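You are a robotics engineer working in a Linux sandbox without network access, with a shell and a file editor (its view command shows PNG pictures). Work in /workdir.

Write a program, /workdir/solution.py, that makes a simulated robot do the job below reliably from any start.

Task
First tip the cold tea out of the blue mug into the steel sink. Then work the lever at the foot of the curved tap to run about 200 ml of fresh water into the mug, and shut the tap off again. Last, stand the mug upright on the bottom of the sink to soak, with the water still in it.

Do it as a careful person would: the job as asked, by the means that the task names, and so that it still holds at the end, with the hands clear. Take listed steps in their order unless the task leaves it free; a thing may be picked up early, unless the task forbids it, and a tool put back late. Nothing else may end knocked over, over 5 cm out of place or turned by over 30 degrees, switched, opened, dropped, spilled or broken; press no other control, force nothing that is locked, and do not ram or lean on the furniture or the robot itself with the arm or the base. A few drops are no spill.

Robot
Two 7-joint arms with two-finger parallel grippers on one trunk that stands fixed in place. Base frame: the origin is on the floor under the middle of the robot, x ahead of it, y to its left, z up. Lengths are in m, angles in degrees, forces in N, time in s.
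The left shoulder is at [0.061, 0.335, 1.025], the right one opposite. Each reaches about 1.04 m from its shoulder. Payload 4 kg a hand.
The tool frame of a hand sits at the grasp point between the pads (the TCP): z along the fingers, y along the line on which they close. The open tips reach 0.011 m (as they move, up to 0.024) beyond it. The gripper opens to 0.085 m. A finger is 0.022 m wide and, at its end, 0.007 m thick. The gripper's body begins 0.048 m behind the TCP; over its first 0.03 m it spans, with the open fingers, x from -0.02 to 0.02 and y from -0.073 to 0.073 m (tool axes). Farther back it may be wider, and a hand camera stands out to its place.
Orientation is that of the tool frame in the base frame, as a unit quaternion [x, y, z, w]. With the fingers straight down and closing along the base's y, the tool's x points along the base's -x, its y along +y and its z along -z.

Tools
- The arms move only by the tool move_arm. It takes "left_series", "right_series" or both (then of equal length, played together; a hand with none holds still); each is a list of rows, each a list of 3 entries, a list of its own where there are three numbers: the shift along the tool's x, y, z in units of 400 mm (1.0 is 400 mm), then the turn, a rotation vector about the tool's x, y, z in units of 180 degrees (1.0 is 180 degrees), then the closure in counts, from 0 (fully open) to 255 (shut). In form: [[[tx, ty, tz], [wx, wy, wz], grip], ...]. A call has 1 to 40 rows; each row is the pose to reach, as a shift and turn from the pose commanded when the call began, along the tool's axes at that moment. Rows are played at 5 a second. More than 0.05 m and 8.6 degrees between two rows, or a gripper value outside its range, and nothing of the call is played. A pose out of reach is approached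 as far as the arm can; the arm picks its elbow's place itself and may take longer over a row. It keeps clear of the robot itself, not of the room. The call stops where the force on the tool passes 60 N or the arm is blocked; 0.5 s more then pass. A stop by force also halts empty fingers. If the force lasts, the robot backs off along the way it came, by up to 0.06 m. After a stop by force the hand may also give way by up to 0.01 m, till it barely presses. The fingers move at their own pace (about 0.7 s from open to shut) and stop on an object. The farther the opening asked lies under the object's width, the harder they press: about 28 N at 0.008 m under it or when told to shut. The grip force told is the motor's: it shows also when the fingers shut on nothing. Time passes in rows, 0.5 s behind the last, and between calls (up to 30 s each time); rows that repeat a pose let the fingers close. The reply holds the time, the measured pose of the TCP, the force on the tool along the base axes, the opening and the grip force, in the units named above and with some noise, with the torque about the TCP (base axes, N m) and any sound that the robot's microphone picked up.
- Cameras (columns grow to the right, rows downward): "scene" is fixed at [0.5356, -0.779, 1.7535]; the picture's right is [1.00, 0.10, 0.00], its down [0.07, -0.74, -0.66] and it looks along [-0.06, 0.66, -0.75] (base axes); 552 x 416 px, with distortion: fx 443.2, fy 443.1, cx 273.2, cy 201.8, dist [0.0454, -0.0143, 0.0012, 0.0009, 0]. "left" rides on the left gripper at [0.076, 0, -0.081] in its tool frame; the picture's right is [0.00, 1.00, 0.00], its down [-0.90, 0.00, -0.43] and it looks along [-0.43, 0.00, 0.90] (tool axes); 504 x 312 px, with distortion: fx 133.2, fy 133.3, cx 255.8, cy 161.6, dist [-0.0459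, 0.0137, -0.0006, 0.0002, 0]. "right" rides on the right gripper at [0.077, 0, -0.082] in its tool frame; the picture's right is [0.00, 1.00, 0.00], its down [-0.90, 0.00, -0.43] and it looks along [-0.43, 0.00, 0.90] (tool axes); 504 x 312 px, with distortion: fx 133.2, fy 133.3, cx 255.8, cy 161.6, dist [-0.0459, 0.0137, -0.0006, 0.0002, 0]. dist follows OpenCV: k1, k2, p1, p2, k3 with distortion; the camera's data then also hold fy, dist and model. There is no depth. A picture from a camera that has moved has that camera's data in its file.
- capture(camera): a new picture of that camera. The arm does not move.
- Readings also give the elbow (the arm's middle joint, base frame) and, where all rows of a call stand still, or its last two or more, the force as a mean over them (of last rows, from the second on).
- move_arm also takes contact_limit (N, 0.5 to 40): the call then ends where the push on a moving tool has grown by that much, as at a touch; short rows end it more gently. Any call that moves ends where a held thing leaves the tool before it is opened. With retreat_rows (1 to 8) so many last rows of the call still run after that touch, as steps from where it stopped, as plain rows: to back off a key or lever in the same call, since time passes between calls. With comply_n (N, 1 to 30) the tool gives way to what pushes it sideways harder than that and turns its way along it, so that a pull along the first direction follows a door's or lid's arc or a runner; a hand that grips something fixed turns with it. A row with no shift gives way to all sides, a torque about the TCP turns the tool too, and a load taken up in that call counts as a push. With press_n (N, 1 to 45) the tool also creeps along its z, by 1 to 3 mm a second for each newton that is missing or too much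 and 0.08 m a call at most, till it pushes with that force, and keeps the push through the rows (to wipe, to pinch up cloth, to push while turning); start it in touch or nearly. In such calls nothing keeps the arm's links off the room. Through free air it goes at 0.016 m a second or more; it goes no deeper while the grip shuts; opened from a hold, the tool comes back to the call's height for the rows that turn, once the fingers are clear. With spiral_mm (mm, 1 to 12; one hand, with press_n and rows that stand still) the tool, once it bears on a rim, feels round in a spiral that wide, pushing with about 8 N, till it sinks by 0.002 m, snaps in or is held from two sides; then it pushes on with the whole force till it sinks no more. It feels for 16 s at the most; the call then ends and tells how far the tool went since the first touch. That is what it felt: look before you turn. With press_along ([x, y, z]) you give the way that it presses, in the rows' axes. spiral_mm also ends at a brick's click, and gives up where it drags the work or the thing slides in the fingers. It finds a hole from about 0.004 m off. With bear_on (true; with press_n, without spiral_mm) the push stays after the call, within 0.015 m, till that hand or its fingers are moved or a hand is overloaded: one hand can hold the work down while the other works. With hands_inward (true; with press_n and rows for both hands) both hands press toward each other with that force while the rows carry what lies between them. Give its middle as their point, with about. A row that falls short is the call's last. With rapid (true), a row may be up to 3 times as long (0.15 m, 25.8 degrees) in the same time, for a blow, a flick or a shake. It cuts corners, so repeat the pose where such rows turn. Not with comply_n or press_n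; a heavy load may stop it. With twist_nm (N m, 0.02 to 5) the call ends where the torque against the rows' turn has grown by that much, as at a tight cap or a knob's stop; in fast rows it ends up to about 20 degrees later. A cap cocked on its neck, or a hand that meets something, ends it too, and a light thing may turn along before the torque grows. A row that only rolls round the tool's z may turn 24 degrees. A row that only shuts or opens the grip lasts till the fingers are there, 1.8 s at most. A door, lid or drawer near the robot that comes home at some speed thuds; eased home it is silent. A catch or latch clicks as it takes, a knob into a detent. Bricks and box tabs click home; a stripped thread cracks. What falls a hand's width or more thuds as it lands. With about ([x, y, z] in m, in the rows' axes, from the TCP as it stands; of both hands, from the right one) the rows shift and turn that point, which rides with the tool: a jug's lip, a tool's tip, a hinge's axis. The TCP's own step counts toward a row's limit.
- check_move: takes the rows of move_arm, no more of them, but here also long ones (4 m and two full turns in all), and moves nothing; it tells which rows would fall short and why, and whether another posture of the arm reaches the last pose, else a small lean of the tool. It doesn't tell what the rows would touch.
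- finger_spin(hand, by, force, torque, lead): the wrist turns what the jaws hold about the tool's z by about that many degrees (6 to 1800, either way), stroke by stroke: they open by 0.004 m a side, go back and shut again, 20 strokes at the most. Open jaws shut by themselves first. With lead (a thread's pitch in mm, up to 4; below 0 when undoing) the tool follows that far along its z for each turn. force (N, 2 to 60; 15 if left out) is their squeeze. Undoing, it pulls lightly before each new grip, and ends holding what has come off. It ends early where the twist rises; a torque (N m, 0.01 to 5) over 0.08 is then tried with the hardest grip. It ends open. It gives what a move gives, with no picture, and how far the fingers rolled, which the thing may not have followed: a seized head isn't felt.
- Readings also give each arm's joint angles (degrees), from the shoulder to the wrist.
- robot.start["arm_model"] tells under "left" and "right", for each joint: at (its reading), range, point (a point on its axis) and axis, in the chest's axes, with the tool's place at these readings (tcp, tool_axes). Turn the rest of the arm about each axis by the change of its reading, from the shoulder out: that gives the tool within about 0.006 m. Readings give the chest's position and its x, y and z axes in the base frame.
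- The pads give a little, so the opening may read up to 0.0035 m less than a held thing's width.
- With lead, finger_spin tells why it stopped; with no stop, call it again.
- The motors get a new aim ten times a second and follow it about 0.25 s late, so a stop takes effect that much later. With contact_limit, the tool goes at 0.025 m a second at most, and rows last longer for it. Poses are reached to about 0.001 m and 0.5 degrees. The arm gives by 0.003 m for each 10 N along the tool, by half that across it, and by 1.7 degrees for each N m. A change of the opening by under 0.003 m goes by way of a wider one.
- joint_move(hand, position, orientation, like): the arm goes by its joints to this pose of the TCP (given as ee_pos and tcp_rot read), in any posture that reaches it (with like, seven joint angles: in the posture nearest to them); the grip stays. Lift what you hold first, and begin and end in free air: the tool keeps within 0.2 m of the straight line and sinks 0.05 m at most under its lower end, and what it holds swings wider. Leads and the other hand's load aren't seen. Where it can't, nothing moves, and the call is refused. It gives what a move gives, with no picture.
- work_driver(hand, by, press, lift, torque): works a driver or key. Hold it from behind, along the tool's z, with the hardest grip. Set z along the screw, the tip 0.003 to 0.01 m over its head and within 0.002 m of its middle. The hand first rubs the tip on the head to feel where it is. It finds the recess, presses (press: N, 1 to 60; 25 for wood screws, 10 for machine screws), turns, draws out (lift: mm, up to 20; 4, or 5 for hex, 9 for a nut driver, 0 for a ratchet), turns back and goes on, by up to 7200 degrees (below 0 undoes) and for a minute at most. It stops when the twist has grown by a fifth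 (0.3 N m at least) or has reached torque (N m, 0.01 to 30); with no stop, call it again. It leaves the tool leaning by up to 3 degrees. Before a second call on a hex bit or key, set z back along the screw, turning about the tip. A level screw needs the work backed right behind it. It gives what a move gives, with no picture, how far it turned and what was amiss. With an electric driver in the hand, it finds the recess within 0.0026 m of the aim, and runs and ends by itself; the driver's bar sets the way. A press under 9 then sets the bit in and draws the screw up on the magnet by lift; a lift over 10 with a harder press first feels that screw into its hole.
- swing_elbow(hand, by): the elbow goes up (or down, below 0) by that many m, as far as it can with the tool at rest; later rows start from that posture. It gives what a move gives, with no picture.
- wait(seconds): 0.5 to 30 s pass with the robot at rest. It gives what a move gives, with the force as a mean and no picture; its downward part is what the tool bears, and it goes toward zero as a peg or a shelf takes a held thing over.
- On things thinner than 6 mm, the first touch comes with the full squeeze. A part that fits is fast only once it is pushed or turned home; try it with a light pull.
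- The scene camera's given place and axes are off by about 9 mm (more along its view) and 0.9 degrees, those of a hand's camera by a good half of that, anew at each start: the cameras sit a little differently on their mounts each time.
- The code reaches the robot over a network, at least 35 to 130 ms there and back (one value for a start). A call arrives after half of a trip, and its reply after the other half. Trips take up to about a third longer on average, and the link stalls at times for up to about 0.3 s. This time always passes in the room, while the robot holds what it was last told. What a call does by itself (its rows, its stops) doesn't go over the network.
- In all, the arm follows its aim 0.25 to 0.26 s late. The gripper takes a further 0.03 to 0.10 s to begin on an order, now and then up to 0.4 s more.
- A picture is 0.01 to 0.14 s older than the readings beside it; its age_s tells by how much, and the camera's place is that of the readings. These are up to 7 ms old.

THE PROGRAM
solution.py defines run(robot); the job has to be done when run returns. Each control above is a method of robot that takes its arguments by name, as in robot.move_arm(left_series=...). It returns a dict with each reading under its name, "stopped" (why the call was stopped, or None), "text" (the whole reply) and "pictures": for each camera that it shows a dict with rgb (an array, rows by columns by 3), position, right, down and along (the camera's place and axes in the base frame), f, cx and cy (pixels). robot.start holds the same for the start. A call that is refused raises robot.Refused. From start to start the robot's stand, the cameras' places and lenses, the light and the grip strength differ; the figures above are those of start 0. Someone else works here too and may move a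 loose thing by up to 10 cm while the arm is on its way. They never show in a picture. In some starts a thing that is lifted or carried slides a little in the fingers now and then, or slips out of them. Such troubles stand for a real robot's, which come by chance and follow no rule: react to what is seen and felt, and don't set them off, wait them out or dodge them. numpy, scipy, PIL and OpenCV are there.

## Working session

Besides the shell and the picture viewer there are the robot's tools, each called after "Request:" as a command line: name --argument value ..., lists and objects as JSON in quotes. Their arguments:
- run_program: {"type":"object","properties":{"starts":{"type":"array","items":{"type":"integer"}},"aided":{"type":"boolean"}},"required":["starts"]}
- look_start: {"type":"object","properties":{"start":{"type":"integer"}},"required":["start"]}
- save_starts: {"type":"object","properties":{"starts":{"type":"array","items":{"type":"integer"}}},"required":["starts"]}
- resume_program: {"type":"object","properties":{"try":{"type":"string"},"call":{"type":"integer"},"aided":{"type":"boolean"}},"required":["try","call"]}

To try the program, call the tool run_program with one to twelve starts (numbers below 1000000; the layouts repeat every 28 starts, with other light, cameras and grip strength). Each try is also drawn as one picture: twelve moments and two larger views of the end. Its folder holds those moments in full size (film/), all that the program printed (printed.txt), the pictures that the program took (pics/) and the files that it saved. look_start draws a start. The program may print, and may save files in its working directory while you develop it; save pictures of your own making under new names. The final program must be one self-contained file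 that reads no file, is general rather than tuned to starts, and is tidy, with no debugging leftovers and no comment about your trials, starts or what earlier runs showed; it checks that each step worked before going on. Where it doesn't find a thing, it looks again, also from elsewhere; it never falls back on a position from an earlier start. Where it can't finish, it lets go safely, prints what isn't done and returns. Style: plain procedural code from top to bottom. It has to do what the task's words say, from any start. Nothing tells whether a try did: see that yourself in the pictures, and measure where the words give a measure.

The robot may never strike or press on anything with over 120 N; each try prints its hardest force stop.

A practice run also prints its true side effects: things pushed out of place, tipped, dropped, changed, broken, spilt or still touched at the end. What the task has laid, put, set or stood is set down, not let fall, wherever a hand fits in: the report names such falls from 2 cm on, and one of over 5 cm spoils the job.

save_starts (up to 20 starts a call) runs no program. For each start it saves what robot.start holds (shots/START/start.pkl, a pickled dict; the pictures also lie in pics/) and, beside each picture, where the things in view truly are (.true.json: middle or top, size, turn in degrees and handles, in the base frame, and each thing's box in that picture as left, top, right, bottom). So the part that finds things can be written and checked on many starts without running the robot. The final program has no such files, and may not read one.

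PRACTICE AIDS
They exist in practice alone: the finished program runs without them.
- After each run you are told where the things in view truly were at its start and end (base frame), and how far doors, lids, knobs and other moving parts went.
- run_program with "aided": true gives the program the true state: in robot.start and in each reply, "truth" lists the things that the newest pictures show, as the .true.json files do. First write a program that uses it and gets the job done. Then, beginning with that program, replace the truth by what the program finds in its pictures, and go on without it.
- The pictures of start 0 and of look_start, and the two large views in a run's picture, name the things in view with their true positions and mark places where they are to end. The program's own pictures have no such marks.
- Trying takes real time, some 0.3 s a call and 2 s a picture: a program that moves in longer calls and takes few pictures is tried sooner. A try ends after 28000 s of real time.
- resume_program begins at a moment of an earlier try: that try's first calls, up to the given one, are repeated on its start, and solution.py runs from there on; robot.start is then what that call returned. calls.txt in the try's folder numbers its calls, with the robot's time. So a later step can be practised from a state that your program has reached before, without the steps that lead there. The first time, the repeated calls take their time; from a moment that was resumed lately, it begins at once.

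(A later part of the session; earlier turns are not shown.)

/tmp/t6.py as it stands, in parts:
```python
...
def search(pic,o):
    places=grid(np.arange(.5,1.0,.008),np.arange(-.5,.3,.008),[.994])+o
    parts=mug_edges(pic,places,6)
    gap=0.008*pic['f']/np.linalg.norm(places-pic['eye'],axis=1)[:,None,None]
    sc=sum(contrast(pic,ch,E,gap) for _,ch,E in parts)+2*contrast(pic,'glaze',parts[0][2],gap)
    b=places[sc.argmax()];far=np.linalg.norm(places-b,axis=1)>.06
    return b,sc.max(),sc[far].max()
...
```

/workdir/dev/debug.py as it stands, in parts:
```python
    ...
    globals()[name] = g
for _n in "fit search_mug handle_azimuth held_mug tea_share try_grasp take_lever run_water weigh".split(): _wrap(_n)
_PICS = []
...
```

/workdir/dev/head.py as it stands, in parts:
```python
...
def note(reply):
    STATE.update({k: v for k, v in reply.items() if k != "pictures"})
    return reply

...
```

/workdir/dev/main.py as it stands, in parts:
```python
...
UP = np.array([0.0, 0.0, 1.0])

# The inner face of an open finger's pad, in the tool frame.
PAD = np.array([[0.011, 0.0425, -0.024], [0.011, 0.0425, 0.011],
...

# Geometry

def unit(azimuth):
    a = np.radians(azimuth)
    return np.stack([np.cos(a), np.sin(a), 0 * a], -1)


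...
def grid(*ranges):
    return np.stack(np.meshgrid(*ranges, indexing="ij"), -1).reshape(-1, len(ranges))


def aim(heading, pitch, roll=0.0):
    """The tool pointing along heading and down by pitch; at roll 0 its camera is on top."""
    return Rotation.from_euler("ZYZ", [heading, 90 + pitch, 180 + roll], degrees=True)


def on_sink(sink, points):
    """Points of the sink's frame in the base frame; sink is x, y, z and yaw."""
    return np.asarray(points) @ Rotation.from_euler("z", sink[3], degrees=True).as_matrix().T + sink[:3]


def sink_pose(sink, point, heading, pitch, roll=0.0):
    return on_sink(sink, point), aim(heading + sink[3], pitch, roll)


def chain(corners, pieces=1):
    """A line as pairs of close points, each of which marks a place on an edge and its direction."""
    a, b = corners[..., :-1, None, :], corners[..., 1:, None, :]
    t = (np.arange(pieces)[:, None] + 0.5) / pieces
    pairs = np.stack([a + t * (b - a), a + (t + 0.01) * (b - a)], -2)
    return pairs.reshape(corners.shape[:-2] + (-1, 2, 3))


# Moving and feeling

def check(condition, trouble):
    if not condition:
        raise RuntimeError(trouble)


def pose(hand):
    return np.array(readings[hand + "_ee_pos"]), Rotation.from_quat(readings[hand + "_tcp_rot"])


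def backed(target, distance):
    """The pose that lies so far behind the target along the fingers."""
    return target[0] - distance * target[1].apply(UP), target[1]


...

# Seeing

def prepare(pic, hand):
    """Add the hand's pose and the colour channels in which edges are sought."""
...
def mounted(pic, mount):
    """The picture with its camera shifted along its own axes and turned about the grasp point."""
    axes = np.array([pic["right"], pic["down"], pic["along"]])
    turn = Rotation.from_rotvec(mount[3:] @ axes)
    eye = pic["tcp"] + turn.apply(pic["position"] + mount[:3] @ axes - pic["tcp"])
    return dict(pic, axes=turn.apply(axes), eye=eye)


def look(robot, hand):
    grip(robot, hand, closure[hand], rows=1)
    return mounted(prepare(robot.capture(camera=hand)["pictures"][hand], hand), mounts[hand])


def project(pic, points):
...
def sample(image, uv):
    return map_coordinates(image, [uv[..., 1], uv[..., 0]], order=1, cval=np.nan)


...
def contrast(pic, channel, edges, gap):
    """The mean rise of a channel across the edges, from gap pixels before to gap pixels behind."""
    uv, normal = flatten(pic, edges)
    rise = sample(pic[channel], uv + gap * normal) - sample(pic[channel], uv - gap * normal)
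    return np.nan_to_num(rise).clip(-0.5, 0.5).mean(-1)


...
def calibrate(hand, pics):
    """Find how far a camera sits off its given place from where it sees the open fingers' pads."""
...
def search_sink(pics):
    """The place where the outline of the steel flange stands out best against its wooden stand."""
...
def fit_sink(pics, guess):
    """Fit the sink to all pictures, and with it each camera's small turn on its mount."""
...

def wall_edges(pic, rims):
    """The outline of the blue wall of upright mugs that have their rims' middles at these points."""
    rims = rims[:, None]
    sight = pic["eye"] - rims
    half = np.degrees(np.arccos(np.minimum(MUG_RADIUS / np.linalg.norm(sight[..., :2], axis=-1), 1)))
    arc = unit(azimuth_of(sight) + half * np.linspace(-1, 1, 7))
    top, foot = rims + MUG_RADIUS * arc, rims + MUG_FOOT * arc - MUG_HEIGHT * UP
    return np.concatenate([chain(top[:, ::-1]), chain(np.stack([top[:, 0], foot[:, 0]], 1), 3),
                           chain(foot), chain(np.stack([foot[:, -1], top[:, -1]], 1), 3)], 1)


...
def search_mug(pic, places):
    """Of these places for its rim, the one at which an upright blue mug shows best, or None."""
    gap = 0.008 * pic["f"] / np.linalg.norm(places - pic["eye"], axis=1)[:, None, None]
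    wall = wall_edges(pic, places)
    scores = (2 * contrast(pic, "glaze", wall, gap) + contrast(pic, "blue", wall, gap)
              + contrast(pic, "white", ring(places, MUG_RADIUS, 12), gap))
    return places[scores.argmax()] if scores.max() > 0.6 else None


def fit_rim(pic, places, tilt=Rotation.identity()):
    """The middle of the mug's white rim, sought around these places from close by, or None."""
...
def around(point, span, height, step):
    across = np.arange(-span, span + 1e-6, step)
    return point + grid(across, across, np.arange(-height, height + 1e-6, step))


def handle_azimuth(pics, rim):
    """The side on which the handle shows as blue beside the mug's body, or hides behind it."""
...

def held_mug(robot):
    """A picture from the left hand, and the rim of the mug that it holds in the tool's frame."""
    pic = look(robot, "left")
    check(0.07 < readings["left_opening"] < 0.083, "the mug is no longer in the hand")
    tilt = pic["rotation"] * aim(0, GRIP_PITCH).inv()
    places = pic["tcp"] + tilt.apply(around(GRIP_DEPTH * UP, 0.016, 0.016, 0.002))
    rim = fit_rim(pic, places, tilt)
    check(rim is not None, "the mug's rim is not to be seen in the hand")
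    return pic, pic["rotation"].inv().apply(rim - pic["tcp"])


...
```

```bash
cd /workdir && python3 - <<'E'
s=open('dev/main.py').read()
a=s.index("# The inner face");b=s.index("# Geometry")
s=s[:a]+'''# The inner face of an open finger's pad, in the tool's frame.
PAD = np.array([[0.011, 0.0425, -0.024], [0.011, 0.0425, 0.011],
                [-0.011, 0.0425, 0.011], [-0.011, 0.0425, -0.024]])

# Where each hand stands to survey the room ahead: position, heading and the arm's posture.
LOOKOUTS = {"left": ([0.47, 0.08, 1.22], 0, [20, -10, 0, 110, 20, 40, -40]),
            "right": ([0.45, -0.42, 1.24], 25, [0, -10, 0, 110, 0, 40, 0])}
# With the wrist bent this way the left elbow stays high while the hand rolls over to pour.
POURING_POSTURE = [15, 25, 5, 85, 120, -55, -95]
LEVER_POSTURE = [25, 10, -10, 90, 45, 50, -60]

# The sink unit's shape in its own frame: origin in the middle of the flange, x to the tap, y to the bowl.
FLANGE = np.array([0.2442, 0.4025, 0.0])
BOARD_TOP, BOWL_BOTTOM = 0.016, -0.152
POUR_SPOT = np.array([-0.005, 0.173, 0.077])
SOAK_SPOT = np.array([0.060, 0.182, BOWL_BOTTOM])
LEVER_PIVOT = np.array([0.133, 0.0, 0.048])
LEVER_END = np.array([0.035, 0.007, 0.132])
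ARCH_FOOT = np.array([0.186, 0.005, 0.193])
ARCH_RADIUS, PIPE_RADIUS = 0.097, 0.009
STREAM_REACH, FILL_DROP = 0.212, 0.122

# The mug's shape; points of the handle are given outward and upward from the middle of the rim.
MUG_RADIUS, MUG_FOOT, MUG_HEIGHT = 0.038, 0.033, 0.095
MUG_HANDLE = np.array([[0.055, -0.013], [0.068, -0.022], [0.072, -0.040], [0.064, -0.058]])
GRIP_DEPTH, GRIP_PITCH, LIFT = 0.026, 36, 0.075

WATER_ML, ML_PER_NEWTON = 200, 102
AFTERFLOW_S = 1.7
OPEN, NARROW, SHUT = 0, 100, 255

readings = {}
commanded = {}
closure = {"left": OPEN, "right": OPEN}
mounts = {"left": np.zeros(6), "right": np.zeros(6)}


'''+s[b:]

s=s.replace('''def chain(corners''','''def in_bowl(sink, point):
    return (point - sink[:3]) @ unit(sink[3] + 90) > 0.06


def backed(target, distance):
    """The pose that lies so far behind the target along the fingers."""
    return target[0] - distance * target[1].apply(UP), target[1]


def raised(target, height):
    return target[0] + height * UP, target[1]


def grasp_pose(rim, heading):
    return rim - GRIP_DEPTH * UP - 0.003 * unit(heading), aim(heading, GRIP_PITCH)


def chain(corners''')

a=s.index("def backed(target, distance):",s.index("# Moving and feeling"));b=s.index("# Seeing")
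s=s[:a]+'''def note(reply, hand, goal):
    """Keep the readings and the pose from which the hand's next rows will count."""
    readings.update(reply)
    reached = not reply["stopped"] and np.linalg.norm(pose(hand)[0] - goal[0]) < 0.008
    commanded[hand] = goal if reached else pose(hand)
    return reached


def move(robot, hand, way, step=0.04, turn=7.5, **options):
    """Go through the poses in straight lines; returns whether the hand got to the last one."""
    position, rotation = commanded[hand]
    path = []
    for goal, facing in way:
        swing = (rotation.inv() * facing).as_rotvec()
        count = int(max(np.linalg.norm(goal - position) / step, np.degrees(np.linalg.norm(swing)) / turn)) + 1
        path += [(position + t * (goal - position), rotation * Rotation.from_rotvec(t * swing))
                 for t in np.arange(1, count + 1) / count]
        position, rotation = goal, facing
    for first in range(0, len(path), 40):
        position, rotation = commanded[hand]
        part = path[first:first + 40]
        rows = [[(rotation.inv().apply(p - position) / 0.4).tolist(),
                 ((rotation.inv() * r).as_rotvec() / np.pi).tolist(), closure[hand]] for p, r in part]
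        if not note(robot.move_arm(**{hand + "_series": rows}, **options), hand, part[-1]):
            return False
    return True


def travel(robot, hand, way, **options):
    check(move(robot, hand, way, **options), readings["stopped"] or "the %s hand fell short" % hand)


def jump(robot, hand, target, posture):
    reply = robot.joint_move(hand=hand, position=target[0].tolist(),
                             orientation=target[1].as_quat().tolist(), like=posture)
    check(note(reply, hand, target), reply["stopped"] or "the %s hand fell short" % hand)


def go_to_lookout(robot, hand, shift=(0, 0, 0)):
    position, heading, posture = LOOKOUTS[hand]
    jump(robot, hand, (np.add(position, shift), aim(heading, 45)), posture)


def grip(robot, hand, counts, rows=3, **options):
    closure[hand] = counts
    still = [[[0, 0, 0], [0, 0, 0], counts]] * rows
    note(robot.move_arm(**{hand + "_series": still}, **options), hand, commanded[hand])


def holds_mug():
    return closure["left"] == SHUT and abs(readings["left_opening"] - 2 * MUG_RADIUS) < 0.007


def weigh(robot, seconds):
    """What the left hand bears, as so many ml of water."""
    readings.update(robot.wait(seconds=seconds))
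    check(holds_mug(), "the mug is no longer in the hand")
    return -readings["left_mean force"][2] * ML_PER_NEWTON


'''+s[b:]

s=s.replace('''def wall_edges(pic, rims):''','''def find_stream(pics, sink):
    """The point in the stream's way at which the mug is filled, from the swivel of the arched spout."""
    swivels = np.arange(105, 146, 0.5)
    bend = np.radians(np.linspace(20, 165, 25))[:, None]
    arches = on_sink(sink, ARCH_FOOT + ARCH_RADIUS * ((1 - np.cos(bend)) * unit(swivels)[:, None] + np.sin(bend) * UP))
    scores = 0
    for pic in pics:
        side = np.cross(np.gradient(arches, axis=1), arches - pic["eye"])
        side *= PIPE_RADIUS / np.linalg.norm(side, axis=-1, keepdims=True)
        edges = np.concatenate([chain((arches + side)[:, ::-1]), chain(arches - side)], 1)
        scores = scores + contrast(pic, "white", edges, 2) / len(pics)
    if scores.max() < 0.1:
        return None
    return ARCH_FOOT + STREAM_REACH * unit(swivels[scores.argmax()]) - FILL_DROP * UP


def wall_edges(pic, rims):''')
s=s.replace("if scores.max() > 0.6 else","if scores.max() > 0.7 else")

a=s.index("def held_mug(robot):")
s=s[:a]+'''def inspect_mug(robot):
    """Look into the held mug; returns its rim's middle in the tool's frame and whether tea shows in it."""
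    pic = look(robot, "left")
    check(holds_mug(), "the mug is no longer in the hand")
    tilt = pic["rotation"] * aim(0, GRIP_PITCH).inv()
    rim = fit_rim(pic, pic["tcp"] + tilt.apply(around(0.02 * UP, 0.016, 0.016, 0.002)), tilt)
    check(rim is not None, "the mug's rim is not to be seen in the hand")
    check((rim - pic["tcp"]) @ tilt.apply(UP) > 0.006, "the mug has slid too far down in the fingers")
    disc = around(np.zeros(3), 0.03, 0, 0.001)
    opening = rim + tilt.apply(disc[np.linalg.norm(disc, axis=1) < 0.03])
    tea = np.mean(sample(pic["brown"], project(pic, opening)) > 0.65) > 0.01
    return pic["rotation"].inv().apply(rim - pic["tcp"]), tea


# The steps

def survey(robot):
    """Find the sink, and the stream's place on it; also returns the pictures that show them."""
    seen = {hand: [prepare(robot.start["pictures"][hand], hand)] for hand in LOOKOUTS}
    for shift in ([0, 0, 0], [-0.04, 0.08, 0.05], [-0.04, -0.08, 0.05]):
        for hand in ("right", "left"):
            go_to_lookout(robot, hand, shift)
            seen[hand].append(look(robot, hand))
        if not all([calibrate(hand, seen[hand]) for hand in seen]):
            continue
        views = [pics[-1] for pics in seen.values()]
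        sink, match = fit_sink(views, search_sink(views))
        if match < 0.5:
            continue
        hover(robot, sink)
        views.append(look(robot, "left"))
        sink, _ = fit_sink(views, sink)
        stream = find_stream([mounted(pic, mounts[pic["hand"]]) for pic in views], sink)
        if stream is not None:
            return sink, stream
    raise RuntimeError("no sink with a spout over its bowl is to be seen")


def hover(robot, sink):
    jump(robot, "left", sink_pose(sink, [-0.167, 0.076, 0.287], -62, 40), POURING_POSTURE)


def way_into_bowl(sink):
    return [sink_pose(sink, [-0.087, 0.075, 0.16], -65, GRIP_PITCH), sink_pose(sink, [-0.046, 0.134, 0.09], -50, 28)]


def find_mug(robot, sink):
    """Look over the drainer, then into the bowl; returns the mug's rim and its handle's side."""
    drainer = grid(np.arange(-0.25, 0.25, 0.006), np.arange(-0.42, 0.04, 0.006), [BOARD_TOP + MUG_HEIGHT])
    bowl = grid(np.arange(-0.14, 0.14, 0.006), np.arange(0.08, 0.31, 0.006), [BOWL_BOTTOM + MUG_HEIGHT])
    into_bowl = way_into_bowl(sink) + [sink_pose(sink, [-0.03, 0.185, 0.07], -12, 24)]
    for way, places in (([sink_pose(sink, [-0.15, 0.0, 0.23], -65, 40)], drainer),
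                        ([sink_pose(sink, [-0.12, 0.10, 0.22], -75, 34)], drainer), (into_bowl, bowl)):
        travel(robot, "left", way)
        pic = look(robot, "left")
        rim = search_mug(pic, on_sink(sink, places))
        if rim is not None:
            return rim, handle_azimuth([pic, look(robot, "right")], rim)
    raise RuntimeError("no upright blue mug is to be seen")


def grasp_mug(robot, sink):
    """Grip the mug's body from the side away from its handle; returns the hand's pose on it."""
    rim, handle = find_mug(robot, sink)
    usual = sink[3] + (-12 if in_bowl(sink, rim) else -65)
    turn = (handle - usual + 180) % 360 - 180
    heading = usual + np.clip(turn - np.clip(turn, -40, 40), -25, 35)
    travel(robot, "left", [backed(grasp_pose(rim, heading), 0.09)])
    for distance, places in ((0.06, around(0, 0.021, 0.021, 0.003)), (0, around(0, 0.004, 0.004, 0.002))):
        rim = fit_rim(look(robot, "left"), rim + places)
        check(rim is not None, "the mug is no longer where it was seen")
        travel(robot, "left", [backed(grasp_pose(rim, heading), distance)], contact_limit=4)
    grip(robot, "left", SHUT)
    check(holds_mug(), "the fingers did not close on the mug's body")
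    return grasp_pose(rim, heading)


def carry_to_bowl(robot, sink, spot):
    """Lift the mug and bring it over the bowl, on the near side of the lever."""
    travel(robot, "left", [raised(spot, LIFT)], step=0.015)
    inspect_mug(robot)
    gate = [sink_pose(sink, [-0.10, -0.05, 0.165], -65, GRIP_PITCH)] + way_into_bowl(sink)
    way = [] if in_bowl(sink, spot[0]) else gate
    travel(robot, "left", way + [sink_pose(sink, POUR_SPOT, -5, 26)], step=0.025, turn=5)


def tip_out(robot, sink):
    """Roll the mug over above the bowl until no tea shows in it."""
    for _ in range(3):
        inspect_mug(robot)
        for roll, turn in ((-45, 6), (-105, 3), (-150, 6)):
            travel(robot, "left", [sink_pose(sink, POUR_SPOT, -5, 22, roll)], turn=turn)
        weigh(robot, 3)
        travel(robot, "left", [sink_pose(sink, POUR_SPOT, -5, 22)])
        _, tea = inspect_mug(robot)
        if not tea:
            return
    raise RuntimeError("there is still tea in the mug")


def lever_pose(sink, home, angle):
    """The hand's pose on the lever when that is opened by the angle."""
    pivot = on_sink(sink, LEVER_PIVOT)
    swing = Rotation.from_rotvec(np.radians(angle) * unit(sink[3] - 90))
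    return pivot + swing.apply(home[0] - pivot), swing * home[1]


def take_lever(robot, sink):
    """Grip the lever's end by its sides; returns the hand's pose on the shut lever."""
    point, facing = sink_pose(sink, LEVER_END, 0, 40)
    target = point, facing * Rotation.from_euler("x", -5, degrees=True)
    jump(robot, "right", backed(target, 0.27), LEVER_POSTURE)
    closure["right"] = NARROW
    travel(robot, "right", [backed(target, 0.06)])
    travel(robot, "right", [target], contact_limit=5)
    grip(robot, "right", SHUT, rows=5, comply_n=3)
    commanded["right"] = pose("right")
    check(0.012 < readings["right_opening"] < 0.03, "the lever is not between the fingers")
    return pose("right")


def shut_tap(robot, sink, home):
    """Bring the lever back and press it lightly against its stop."""
    move(robot, "right", [lever_pose(sink, home, 0)], step=0.008)
    for force in (8, 12):
        move(robot, "right", [lever_pose(sink, home, -5)], step=0.001, contact_limit=force)
        if (pose("right")[0] - home[0]) @ home[1].apply([1, 0, 0]) > -0.001:
            return
    raise RuntimeError("the tap's lever does not go back to its stop")


def run_water(robot, sink, home, angle, before, wanted):
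    """Open the lever until the mug's rising weight says that the wanted amount will be in, and shut it."""
    try:
        travel(robot, "right", [lever_pose(sink, home, angle)], step=0.008)
        opened = readings["time_s"]
        times, gains, to_go = [], [], np.inf
        while to_go > 0.5:
            seconds = 1 if to_go > 2.7 else max(to_go - 0.6, 0.5)
            gains.append(weigh(robot, seconds) - before)
            elapsed = readings["time_s"] - opened
            times.append(elapsed - seconds / 2)
            flow = max(np.dot(times, gains) / np.dot(times, times), 0.1)
            if len(times) > 1:
                to_go = wanted / flow - elapsed - AFTERFLOW_S
            if elapsed > 6 and flow < 3:
                break
    finally:
        shut_tap(robot, sink, home)


def leave_lever(robot):
    if closure["right"] != OPEN:
        grip(robot, "right", NARROW)
        travel(robot, "right", [backed(commanded["right"], 0.06)], step=0.015)
        travel(robot, "right", [backed(commanded["right"], 0.21)])
        closure["right"] = OPEN
        go_to_lookout(robot, "right")


def fill(robot, sink, stream):
    """Hold the mug in the stream's way, leaning back to keep the camera dry; returns the ml run into it."""
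    home = take_lever(robot, sink)
    point, facing = sink_pose(sink, stream, -15, 22)
    rim, _ = inspect_mug(robot)
    travel(robot, "left", [(point - facing.apply(rim), facing)], step=0.025)
    dry = weigh(robot, 10)
    water = 0
    for extra in range(3):
        angle = 6 + 2 * extra if water < WATER_ML / 2 else 4
        run_water(robot, sink, home, angle, dry + water, WATER_ML - water)
        weigh(robot, 0.5)
        water = weigh(robot, 8) - dry
        if water > 0.9 * WATER_ML:
            break
    leave_lever(robot)
    check(0.85 * WATER_ML < water < 1.16 * WATER_ML, "the mug holds about %.0f ml" % water)
    return water


def put_down(robot, spot):
    """Lower the mug until it is borne, then let go and draw the fingers back."""
    travel(robot, "left", [raised(spot, LIFT), raised(spot, 0.035)], step=0.02, turn=4)
    arrived = move(robot, "left", [raised(spot, -0.02)], step=0.003, contact_limit=4)
    check(holds_mug(), "the mug is no longer in the hand")
    check(not arrived, "the mug met nothing to stand on")
    release(robot)


def release(robot):
    grip(robot, "left", OPEN)
    travel(robot, "left", [backed(commanded["left"], 0.09)], step=0.015)


def withdraw(robot, sink):
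    """Bring the empty left hand up, clear of the sink and what stands on it."""
    if in_bowl(sink, commanded["left"][0]):
        travel(robot, "left", [sink_pose(sink, [-0.08, 0.19, 0.08], -12, 28),
                               sink_pose(sink, [-0.14, 0.19, 0.20], -25, 24)])
    else:
        travel(robot, "left", [sink_pose(sink, [-0.15, 0.0, 0.23], -65, 40)], step=0.025)


def let_go(robot, sink, spot):
    """After a trouble: take the right hand back, stand the mug on the spot and take the left hand back."""
    try:
        leave_lever(robot)
    finally:
        if holds_mug():
            put_down(robot, spot)
        else:
            release(robot)
        withdraw(robot, sink)


def run(robot):
    troubles = (RuntimeError, robot.Refused)
    steps = ["tipping out the tea", "running the water into the mug", "standing the mug in the sink"]
    readings.update(robot.start)
    commanded.update(left=pose("left"), right=pose("right"))
    try:
        sink, stream = survey(robot)
    except troubles as trouble:
        print("Not done: %s, because %s." % (", ".join(steps), trouble))
        return
    soak_rim = on_sink(sink, SOAK_SPOT + MUG_HEIGHT * UP)
    soak_spot = grasp_pose(soak_rim, sink[3] - 12)

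    done = 0
    for attempt in range(6):
        spot = None
        try:
            if attempt:
                hover(robot, sink)
            spot = grasp_mug(robot, sink)
            carry_to_bowl(robot, sink, spot)
            spot = soak_spot
            tip_out(robot, sink)
            done = 1
            water = fill(robot, sink, stream)
            done = 2
            inspect_mug(robot)
            put_down(robot, spot)
            check(fit_rim(look(robot, "left"), around(soak_rim, 0.021, 0.009, 0.003)) is not None,
                  "the mug is not to be seen upright on the sink's bottom")
            done = 3
            withdraw(robot, sink)
        except troubles as trouble:
            print("Trouble: %s." % trouble)
            try:
                let_go(robot, sink, spot)
            except troubles as worse:
                print("Stopping: %s." % worse)
                break
        if done == 3:
            break

    if done == 3:
        print("Done: the tap is shut and the mug stands in the sink with about %.0f ml of water." % water)
    else:
        print("Not done: %s." % ", ".join(steps[done:]))
'''
s=s.replace('''    """Find the sink, and the stream's place on it; also returns the pictures that show them."""''','''    """Find the sink's pose, and the stream's place in the sink's frame."""''')
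open('dev/main.py','w').write(s)
s=open('dev/debug.py').read()
s=s.replace('"fit search_mug handle_azimuth held_mug tea_share try_grasp take_lever run_water weigh"','"fit find_stream search_mug handle_azimuth inspect_mug grasp_mug take_lever fill weigh"')
open('dev/debug.py','w').write(s)
E
cat dev/main.py dev/debug.py > solution.py; python3 -c "import solution" && rm -f log.txt; wc -l dev/main.py; awk 'length>120' dev/main.py
```

```text
645 dev/main.py
```

```bash
cd /workdir && python3 - <<'E'
s=open('dev/main.py').read()
a=s.index("    for distance, places in ((0.06");b=s.index('    grip(robot, "left", SHUT)')
s=s[:a]+'''    for span, distances in ((0.021, [0.06]), (0.003, [0.05, 0])):
        rim = fit_rim(look(robot, "left"), around(rim, span, span, 0.003))
        check(rim is not None, "the mug is no longer where it was seen")
        travel(robot, "left", [backed(grasp_pose(rim, heading), d) for d in distances], contact_limit=4)
'''+s[b:]
open('dev/main.py','w').write(s)
import glob,re,numpy as np
for d in sorted(glob.glob('/workdir/runs/0[01][09]_start*')):
    L=open(d+'/log.txt').read().split('\n');i=[k for k,l in enumerate(L) if 'take_lever' in l][0];j=[k for k,l in enumerate(L) if 'run_water' in l][0]
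    P=[np.array(eval(re.search(r'\[.*?\]',l).group(0))) for l in L[i-1:j] if 'move_arm right' in l]
    print(d[-7:],[round((p-P[0])@[.64,0,.77]*1000,1) for p in P],L[j-2][60:130])
E
cat > dev/force1.py <<'E'

_fill = fill
_count = [0]
def fill(*a):
    r = _fill(*a); _count[0] += 1
    check(_count[0] > 1, "forced test of the retry")
    return r
E
cat dev/main.py dev/debug.py dev/force1.py > solution.py
```

```text
_start1 [np.float64(0.0), np.float64(-11.1), np.float64(-12.9), np.float64(-2.0), np.float64(0.3)] -2.9, 1.4] M [-0.04, 0.06, 0.04] 0.0222 [30, 56, -2, 42, 39, 48, -50] 
start30 [np.float64(0.0), np.float64(-12.4), np.float64(-13.7), np.float64(-1.6), np.float64(0.1)]  2.0, -1.1] M [0.07, -0.03, 0.15] 0.0222 [29, 49, -11, 57, 54, 47, -63
start31 [np.float64(0.0), np.float64(-11.7), np.float64(-12.9), np.float64(-1.2), np.float64(0.5)]  1.6, 1.0] M [0.08, 0.01, 0.28] 0.0224 [23, 45, -13, 65, 55, 42, -63] 
start32 [np.float64(0.0), np.float64(-11.1), np.float64(-12.5), np.float64(-0.6), np.float64(0.3)]  2.3, -0.1] M [-0.09, 0.02, 0.05] 0.0225 [31, 55, 1, 43, 37, 47, -50] 
start33 [np.float64(0.0), np.float64(-11.2), np.float64(-11.9), np.float64(-2.5), np.float64(0.5)]  0.4, -0.3] M [0.11, -0.01, 0.19] 0.022 [29, 48, -11, 58, 54, 46, -63]
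start34 [np.float64(0.0), np.float64(-12.3), np.float64(-13.3), np.float64(-1.7), np.float64(0.6)]  0.0, 1.0] M [-0.08, 0.03, -0.21] 0.0223 [24, 45, -11, 65, 54, 41, -64
start35 [np.float64(0.0), np.float64(-10.2), np.float64(-12.5), np.float64(-1.1), np.float64(0.2)]  2.3, 2.0] M [0.01, 0.05, -0.28] 0.0225 [30, 56, -2, 41, 39, 49, -49] 
start36 [np.float64(0.0), np.float64(-11.0), np.float64(-12.6), np.float64(-1.8), np.float64(0.9)]  1.4, 0.5] M [0.23, -0.08, 0.24] 0.0223 [28, 49, -12, 56, 52, 48, -61]
start37 [np.float64(0.0), np.float64(-11.3), np.float64(-12.7), np.float64(-1.7), np.float64(0.6)]  3.0, 2.7] M [-0.24, 0.03, -0.4] 0.0225 [23, 45, -12, 65, 55, 42, -63]
```

Request:
run_program --starts '[38,39,40]' --aided true

```text
start 38: the program ran to its end; ended at 288 s after 130 calls; force stops 0; side effects: none; picture: runs/011_start38/film.png
truly, at the start (base frame, m): mug middle [0.72, -0.218, 0.946], turned -90.0 degrees; sink bowl top [0.805, 0.17, 0.731], turned -90.0 degrees; sponge middle [0.635, -0.6, 0.896]; used plastic cup middle [0.635, -0.785, 0.944], turned -90.0 degrees; used plastic cup middle [0.7, -0.705, 0.944], turned -90.0 degrees
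truly, at the end (base frame, m): mug middle [0.893, 0.148, 0.778], turned -37.0 degrees; sink bowl top [0.805, 0.17, 0.731], turned -90.0 degrees; tap spout middle [0.966, 0.048, 1.117], turned to 0.0 degrees (shut 0.0, open 85.0); printed tea towel middle [0.612, -0.088, 0.901]; tap lever middle [0.917, -0.02, 0.95], turned to 0.0 degrees (shut 0.0, open 28.0); beer bottle middle [0.758, -0.343, 1.011], turned -65.0 degrees; bottle stopper middle [0.688, -0.335, 0.911], turned -94.0 degrees; sponge middle [0.635, -0.6, 0.896]; spray trigger middle [0.895, -0.206, 1.127], turned to -0.0 degrees (shut 0.0, open 22.0); chopping board middle [0.731, -0.233, 0.891], turned -94.0 degrees; microfibre cloth middle [0.926, -0.161, 0.905]
truly, parts that move: tap spout turns from 0 (shut) to 85 (open) degrees: 0 at the start, 0 to 0 on the way, 0 at the end; tap lever turns from 0 (shut) to 28 (open) degrees: 0 at the start, 0 to 5.9 on the way, 0 at the end; spray trigger turns from 0 (shut) to 22 (open) degrees: -0 at the start, -0 to -0 on the way, -0 at the end
Trouble: forced test of the retry.
Done: the tap is shut and the mug stands in the sink with about 196 ml of water.

start 39: the program ran to its end; ended at 285 s after 130 calls; force stops 0; side effects: none; picture: runs/011_start39/film.png
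truly, at the start (base frame, m): mug middle [0.67, -0.218, 0.946], turned -90.0 degrees; sink bowl top [0.755, 0.17, 0.731], turned -90.0 degrees; sponge middle [0.585, -0.6, 0.896]; used plastic cup middle [0.585, -0.785, 0.944], turned -90.0 degrees; used plastic cup middle [0.65, -0.705, 0.944], turned -90.0 degrees; sink plug middle [0.67, -0.6, 0.898], turned -90.0 degrees; printed tea towel middle [0.562, -0.088, 0.901]; bottle stopper middle [0.638, -0.335, 0.911], turned -92.0 degrees
truly, at the end (base frame, m): mug middle [0.84, 0.148, 0.778], turned -36.0 degrees; sink bowl top [0.755, 0.17, 0.731], turned -90.0 degrees; tap spout middle [0.916, 0.048, 1.117], turned to 0.0 degrees (shut 0.0, open 85.0); printed tea towel middle [0.562, -0.088, 0.901]; tap lever middle [0.867, -0.021, 0.95], turned to 0.0 degrees (shut 0.0, open 28.0); plastic cup middle [0.633, 0.474, 0.901], turned -42.0 degrees; plastic cup middle [0.532, 0.474, 0.901], turned -89.0 degrees; beer bottle middle [0.708, -0.343, 1.011], turned -65.0 degrees; bottle stopper middle [0.638, -0.335, 0.911], turned -94.0 degrees; sponge middle [0.585, -0.6, 0.896]; tall plastic cup middle [0.597, 0.541, 0.911], turned 83.0 degrees; soap bottle cap middle [0.853, -0.327, 1.143], turned -67.0 degrees; spray trigger middle [0.845, -0.207, 1.127], turned to -0.0 degrees (shut 0.0, open 22.0); chopping board middle [0.681, -0.233, 0.891], turned -95.0 degrees; microfibre cloth middle [0.876, -0.161, 0.905]
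truly, parts that move: tap spout turns from 0 (shut) to 85 (open) degrees: 0 at the start, 0 to 0 on the way, 0 at the end; tap lever turns from 0 (shut) to 28 (open) degrees: 0 at the start, 0 to 6.1 on the way, 0 at the end; spray trigger turns from 0 (shut) to 22 (open) degrees: -0 at the start, -0 to -0 on the way, -0 at the end
Trouble: forced test of the retry.
Done: the tap is shut and the mug stands in the sink with about 192 ml of water.

start 40: the program ran to its end; ended at 282 s after 130 calls; force stops 0; side effects: none; picture: runs/011_start40/film.png
truly, at the start (base frame, m): mug middle [0.67, -0.268, 0.946], turned -90.0 degrees; sink bowl top [0.755, 0.12, 0.731], turned -90.0 degrees; sponge middle [0.585, -0.65, 0.896]; plastic cup middle [0.532, 0.424, 0.901], turned -89.0 degrees; printed tea towel middle [0.562, -0.138, 0.901]
truly, at the end (base frame, m): mug middle [0.843, 0.099, 0.778], turned -37.0 degrees; sink bowl top [0.755, 0.12, 0.731], turned -90.0 degrees; tap spout middle [0.916, -0.002, 1.117], turned to 0.0 degrees (shut 0.0, open 85.0); printed tea towel middle [0.562, -0.138, 0.901]; tap lever middle [0.867, -0.071, 0.95], turned to 0.0 degrees (shut 0.0, open 28.0); beer bottle middle [0.708, -0.393, 1.011], turned -65.0 degrees; plastic cup middle [0.532, 0.424, 0.901], turned -89.0 degrees; bottle stopper middle [0.638, -0.385, 0.911], turned -94.0 degrees; soap bottle cap middle [0.853, -0.377, 1.143], turned -67.0 degrees; plastic cup middle [0.852, 0.429, 0.901], turned 52.0 degrees; sponge middle [0.585, -0.65, 0.896]; spray trigger middle [0.845, -0.257, 1.127], turned to -0.0 degrees (shut 0.0, open 22.0); chopping board middle [0.681, -0.283, 0.891], turned -95.0 degrees; microfibre cloth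 middle [0.876, -0.211, 0.905]
truly, parts that move: spray trigger turns from 0 (shut) to 22 (open) degrees: -0 at the start, -0 to -0 on the way, -0 at the end; tap spout turns from 0 (shut) to 85 (open) degrees: 0 at the start, 0 to 0 on the way, 0 at the end; tap lever turns from 0 (shut) to 28 (open) degrees: 0 at the start, 0 to 6.3 on the way, 0 at the end
Trouble: forced test of the retry.
Done: the tap is shut and the mug stands in the sink with about 205 ml of water.
```

```bash
cd /workdir; ls runs | tail -5; tail -8 solution.py; n=$(grep -n "fill ->" runs/011_start39/log.txt | head -1 | cut -d: -f1); tail -n +$n runs/011_start39/log.txt | grep -v "weigh\|capture right" | cut -c1-190 | head -48; for s in 38 39 40; do grep -E "inspect_mug|find_stream|fill ->" runs/011_start$s/log.txt | awk '{$1="";printf "%s;",$0}' | sed 's/inspect_mug -> //g'; echo; done
```

```text
010_start36
010_start37
011_start38
011_start39
011_start40
    finally: pickle.dump(_PICS, open("pics.pkl", "wb"))

_fill = fill
_count = [0]
def fill(*a):
    r = _fill(*a); _count[0] += 1
    check(_count[0] > 1, "forced test of the retry")
    return r
 145.2 fill -> 200.94
 145.2 #60 move_arm left [0.8184, 0.1595, 0.8335] F [0.3, -0.8, -4.6] M [0.03, 0.1, 0.04] 0.0766 [21, 55, 14, 90, 14, -18, -23]  
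 147.0 #61 move_arm left [0.8196, 0.1588, 0.7986] F [-0.2, 0.9, -1.2] M [-0.05, -0.01, 0.03] 0.0766 [22, 59, 14, 89, 12, -22, -23] stopped in row 15 (left hand): the force on the tool change
 150.7 #62 move_arm left [0.8196, 0.1588, 0.7986] F [0.5, -0.3, 0.9] M [0.0, 0.02, 0.0] 0.0855 [22, 59, 14, 89, 12, -22, -23]  
 152.1 #63 move_arm left [0.7476, 0.174, 0.8507] F [0.5, -0.3, 1.1] M [0.02, -0.01, -0.03] 0.0855 [24, 48, 16, 106, 11, -27, -20]  
 154.3 #64 move_arm left [0.6246, 0.1646, 1.0806] F [0.3, 0.7, -1.1] M [0.01, 0.01, 0.03] 0.0855 [17, 13, 9, 124, 38, -26, -30]  
 156.5 #65 joint_move left [0.5976, 0.0492, 1.1687] F [0.8, 0.3, 0.7] M [0.0, 0.0, -0.01] 0.0855 [18, 17, 12, 85, 128, -56, -105]  
 161.9 #66 move_arm left [0.6145, -0.0285, 1.1132] F [-0.6, 0.4, -0.1] M [-0.01, 0.0, 0.0] 0.0855 [24, 24, 9, 83, 125, -49, -103]  
 163.1 #67 move_arm left [0.6144, -0.028, 1.1131] F [-0.7, 0.8, 0.1] M [-0.03, -0.02, -0.03] 0.0855 [24, 24, 9, 83, 125, -49, -103]  
 164.0 #68 capture left [('mug', [0.838, 0.148, 0.778], -37.0, 0)] [{}]
 164.0 search_mug -> None
 164.0 #69 move_arm left [0.6421, 0.072, 1.104] F [0.5, -0.8, -0.5] M [-0.01, -0.02, 0.02] 0.0855 [4, 31, 4, 79, 117, -67, -81]  
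 165.5 #70 move_arm left [0.6424, 0.0723, 1.1037] F [-0.5, -0.4, -0.2] M [0.02, 0.0, 0.0] 0.0855 [4, 31, 4, 79, 117, -67, -81]  
 166.5 #71 capture left [('mug', [0.838, 0.148, 0.778], -37.0, 0)] [{}]
 166.5 search_mug -> None
 166.5 #72 move_arm left [0.7334, 0.1619, 0.9512] F [-0.5, 0.4, -0.3] M [-0.01, 0.04, 0.02] 0.0855 [36, 41, 28, 114, 9, -38, -25]  
 170.0 #73 move_arm left [0.7336, 0.1615, 0.9514] F [0.9, -0.3, -0.1] M [-0.01, -0.02, -0.01] 0.0855 [36, 41, 29, 114, 9, -38, -25]  
 170.8 #74 capture left [('mug', [0.838, 0.148, 0.778], -37.0, 0)] [{}]
 170.8 search_mug -> [0.8212 0.1587 0.8243]
 170.8 #75 move_arm right [0.4496, -0.4195, 1.2397] F [0.4, 0.7, 0.7] M [-0.01, 0.01, 0.0] 0.0852 [32, -18, 54, 95, -20, 66, 53]  
 172.2 handle_azimuth -> -35
 172.2 #77 move_arm left [0.7463, 0.1746, 0.8534] F [-0.2, 0.1, 0.2] M [0.02, 0.01, 0.02] 0.0855 [28, 48, 21, 106, 16, -28, -29]  
 173.6 #78 move_arm left [0.746, 0.175, 0.8533] F [0.0, 0.3, -1.0] M [0.01, 0.0, -0.03] 0.0855 [28, 48, 21, 106, 16, -28, -29]  
 174.4 #79 capture left [('mug', [0.838, 0.148, 0.778], -37.0, 0)] [{}]
 174.4 fit -> ([0.8209 0.1587 0.8282], 0.5729)
 174.4 #80 move_arm left [0.7706, 0.1696, 0.8397] F [0.6, -0.2, 0.4] M [0.01, 0.0, -0.01] 0.0855 [26, 51, 20, 101, 17, -26, -29]  
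 176.6 #81 move_arm left [0.7716, 0.169, 0.8398] F [0.5, 0.2, 0.4] M [0.01, 0.0, -0.01] 0.0855 [26, 51, 20, 101, 17, -26, -29]  
 177.4 #82 capture left [('mug', [0.838, 0.148, 0.778], -37.0, 0)] [{}]
 177.4 fit -> ([0.8215 0.1587 0.8278], 0.6146)
 177.4 #83 move_arm left [0.8181, 0.1599, 0.8016] F [-0.1, 0.7, 0.0] M [-0.02, -0.01, -0.01] 0.0855 [24, 59, 18, 90, 17, -23, -30]  
 180.7 #84 move_arm left [0.818, 0.1599, 0.8015] F [0.1, -0.8, -0.5] M [-0.07, -0.08, 0.03] 0.0772 [24, 59, 18, 90, 17, -23, -30]  
 182.1 grasp_mug -> ([0.8185 0.1592 0.8018], rot[-11.1  36.    0. ])
 182.1 #85 move_arm left [0.8192, 0.1606, 0.8758] F [0.2, -0.8, -5.3] M [-0.02, 0.01, -0.05] 0.0772 [21, 50, 14, 90, 21, -14, -30]  
 183.8 #86 move_arm left [0.8193, 0.1604, 0.8756] F [0.6, -0.1, -4.4] M [0.02, 0.07, -0.01] 0.0772 [21, 50, 14, 90, 21, -14, -30]  
 184.6 #87 capture left [('mug', [0.839, 0.149, 0.853], -36.0, 0)] [{}]
 184.6 fit -> ([0.8252 0.1587 0.9001], 0.7083)
 184.6 inspect_mug -> ([ 0.0234  0.0006 -0.0095], False)
 184.6 #88 move_arm left [0.7573, 0.1485, 0.9574] F [0.7, -0.8, -5.5] M [0.05, 0.08, 0.02] 0.0772 [45, 44, 36, 106, 0, -24, -28]  
 186.8 #89 move_arm left [0.7576, 0.1484, 0.9572] F [-0.3, -0.7, -5.2] M [0.0, 0.02, 0.01] 0.0772 [45, 44, 36, 106, 0, -24, -28]  
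 187.6 #90 capture left [('mug', [0.783, 0.139, 0.938], -30.0, 10)] [{}]
 187.6 fit -> ([0.7598 0.1483 0.9824], 0.8125)
 187.6 inspect_mug -> ([ 0.0236 -0.0001 -0.0091], False)
 187.6 #91 move_arm left [0.759, 0.1479, 0.9575] F [0.8, -0.3, -5.1] M [0.09, 0.08, -0.01] 0.0772 [36, 43, 23, 108, -14, -34, -53]  
 190.5 #92 move_arm left [0.7581, 0.1489, 0.9589] F [0.8, -0.7, -2.9] M [0.09, 0.07, -0.02] 0.0772 [22, 41, 2, 107, -25, -38, -92]  
 195.1 #93 move_arm left [0.7582, 0.148, 0.9593] F [0.6, -0.7, -2.0] M [0.04, 0.15, 0.05] 0.0772 [11, 42, -15, 107, -31, -42, -123]  
 200.9 #95 move_arm left [0.7586, 0.1483, 0.9597] F [0.4, 0.2, -2.2] M [-0.01, 0.12, 0.05] 0.0772 [46, 46, 38, 108, -2, -32, -27]  
 205.8 #96 move_arm left [0.759, 0.1486, 0.9586] F [0.2, 0.3, -1.7] M [0.07, 0.05, 0.02] 0.0772 [46, 46, 38, 108, -2, -32, -27]  
 206.6 #97 capture left [('mug', [0.785, 0.139, 0.942], -30.0, 14)] [{}]
 find_stream -> [0.0737 0.1848 0.071 ]; ([ 0.0245 0.0002 -0.011 ], True); ([ 0.0253 -0.0003 -0.0117], True); ([ 0.0251 -0.0001 -0.0115], False); ([ 0.0251 -0.0002 -0.0115], False); fill -> 200.94; ([ 0.0232 0.0003 -0.009 ], False); ([ 0.0233 0.0001 -0.0088], False); ([ 0.0231 -0. -0.0088], False); ([ 0.0231 0.0001 -0.0088], False); fill -> 195.84; ([ 0.0239 -0.0003 -0.0087], False);
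 find_stream -> [0.0721 0.1838 0.071 ]; ([ 0.0244 0.0005 -0.012 ], True); ([ 0.0246 -0.0001 -0.0125], True); ([ 0.0251 0.0002 -0.0127], False); ([ 0.025 0.0003 -0.0129], False); fill -> 200.94; ([ 0.0234 0.0006 -0.0095], False); ([ 0.0236 -0.0001 -0.0091], False); ([ 0.0236 0.0001 -0.0095], False); ([ 0.0236 0.0001 -0.0095], False); fill -> 191.76; ([ 0.0236 0.0002 -0.0089], False);
 find_stream -> [0.0705 0.1828 0.071 ]; ([ 0.0225 -0.0006 -0.0135], True); ([ 0.0096 -0.0008 -0.0071], True); ([ 0.0099 -0.0007 -0.0075], False); ([ 0.01 -0.0008 -0.0075], False); fill -> 205.02; ([ 0.0237 -0.0008 -0.0081], False); ([ 0.0235 -0.0008 -0.0085], False); ([ 0.0231 -0.0002 -0.0066], False); ([ 0.0229 -0.0004 -0.0066], False); fill -> 205.02; ([ 0.0228 -0.0006 -0.0062], False);
```

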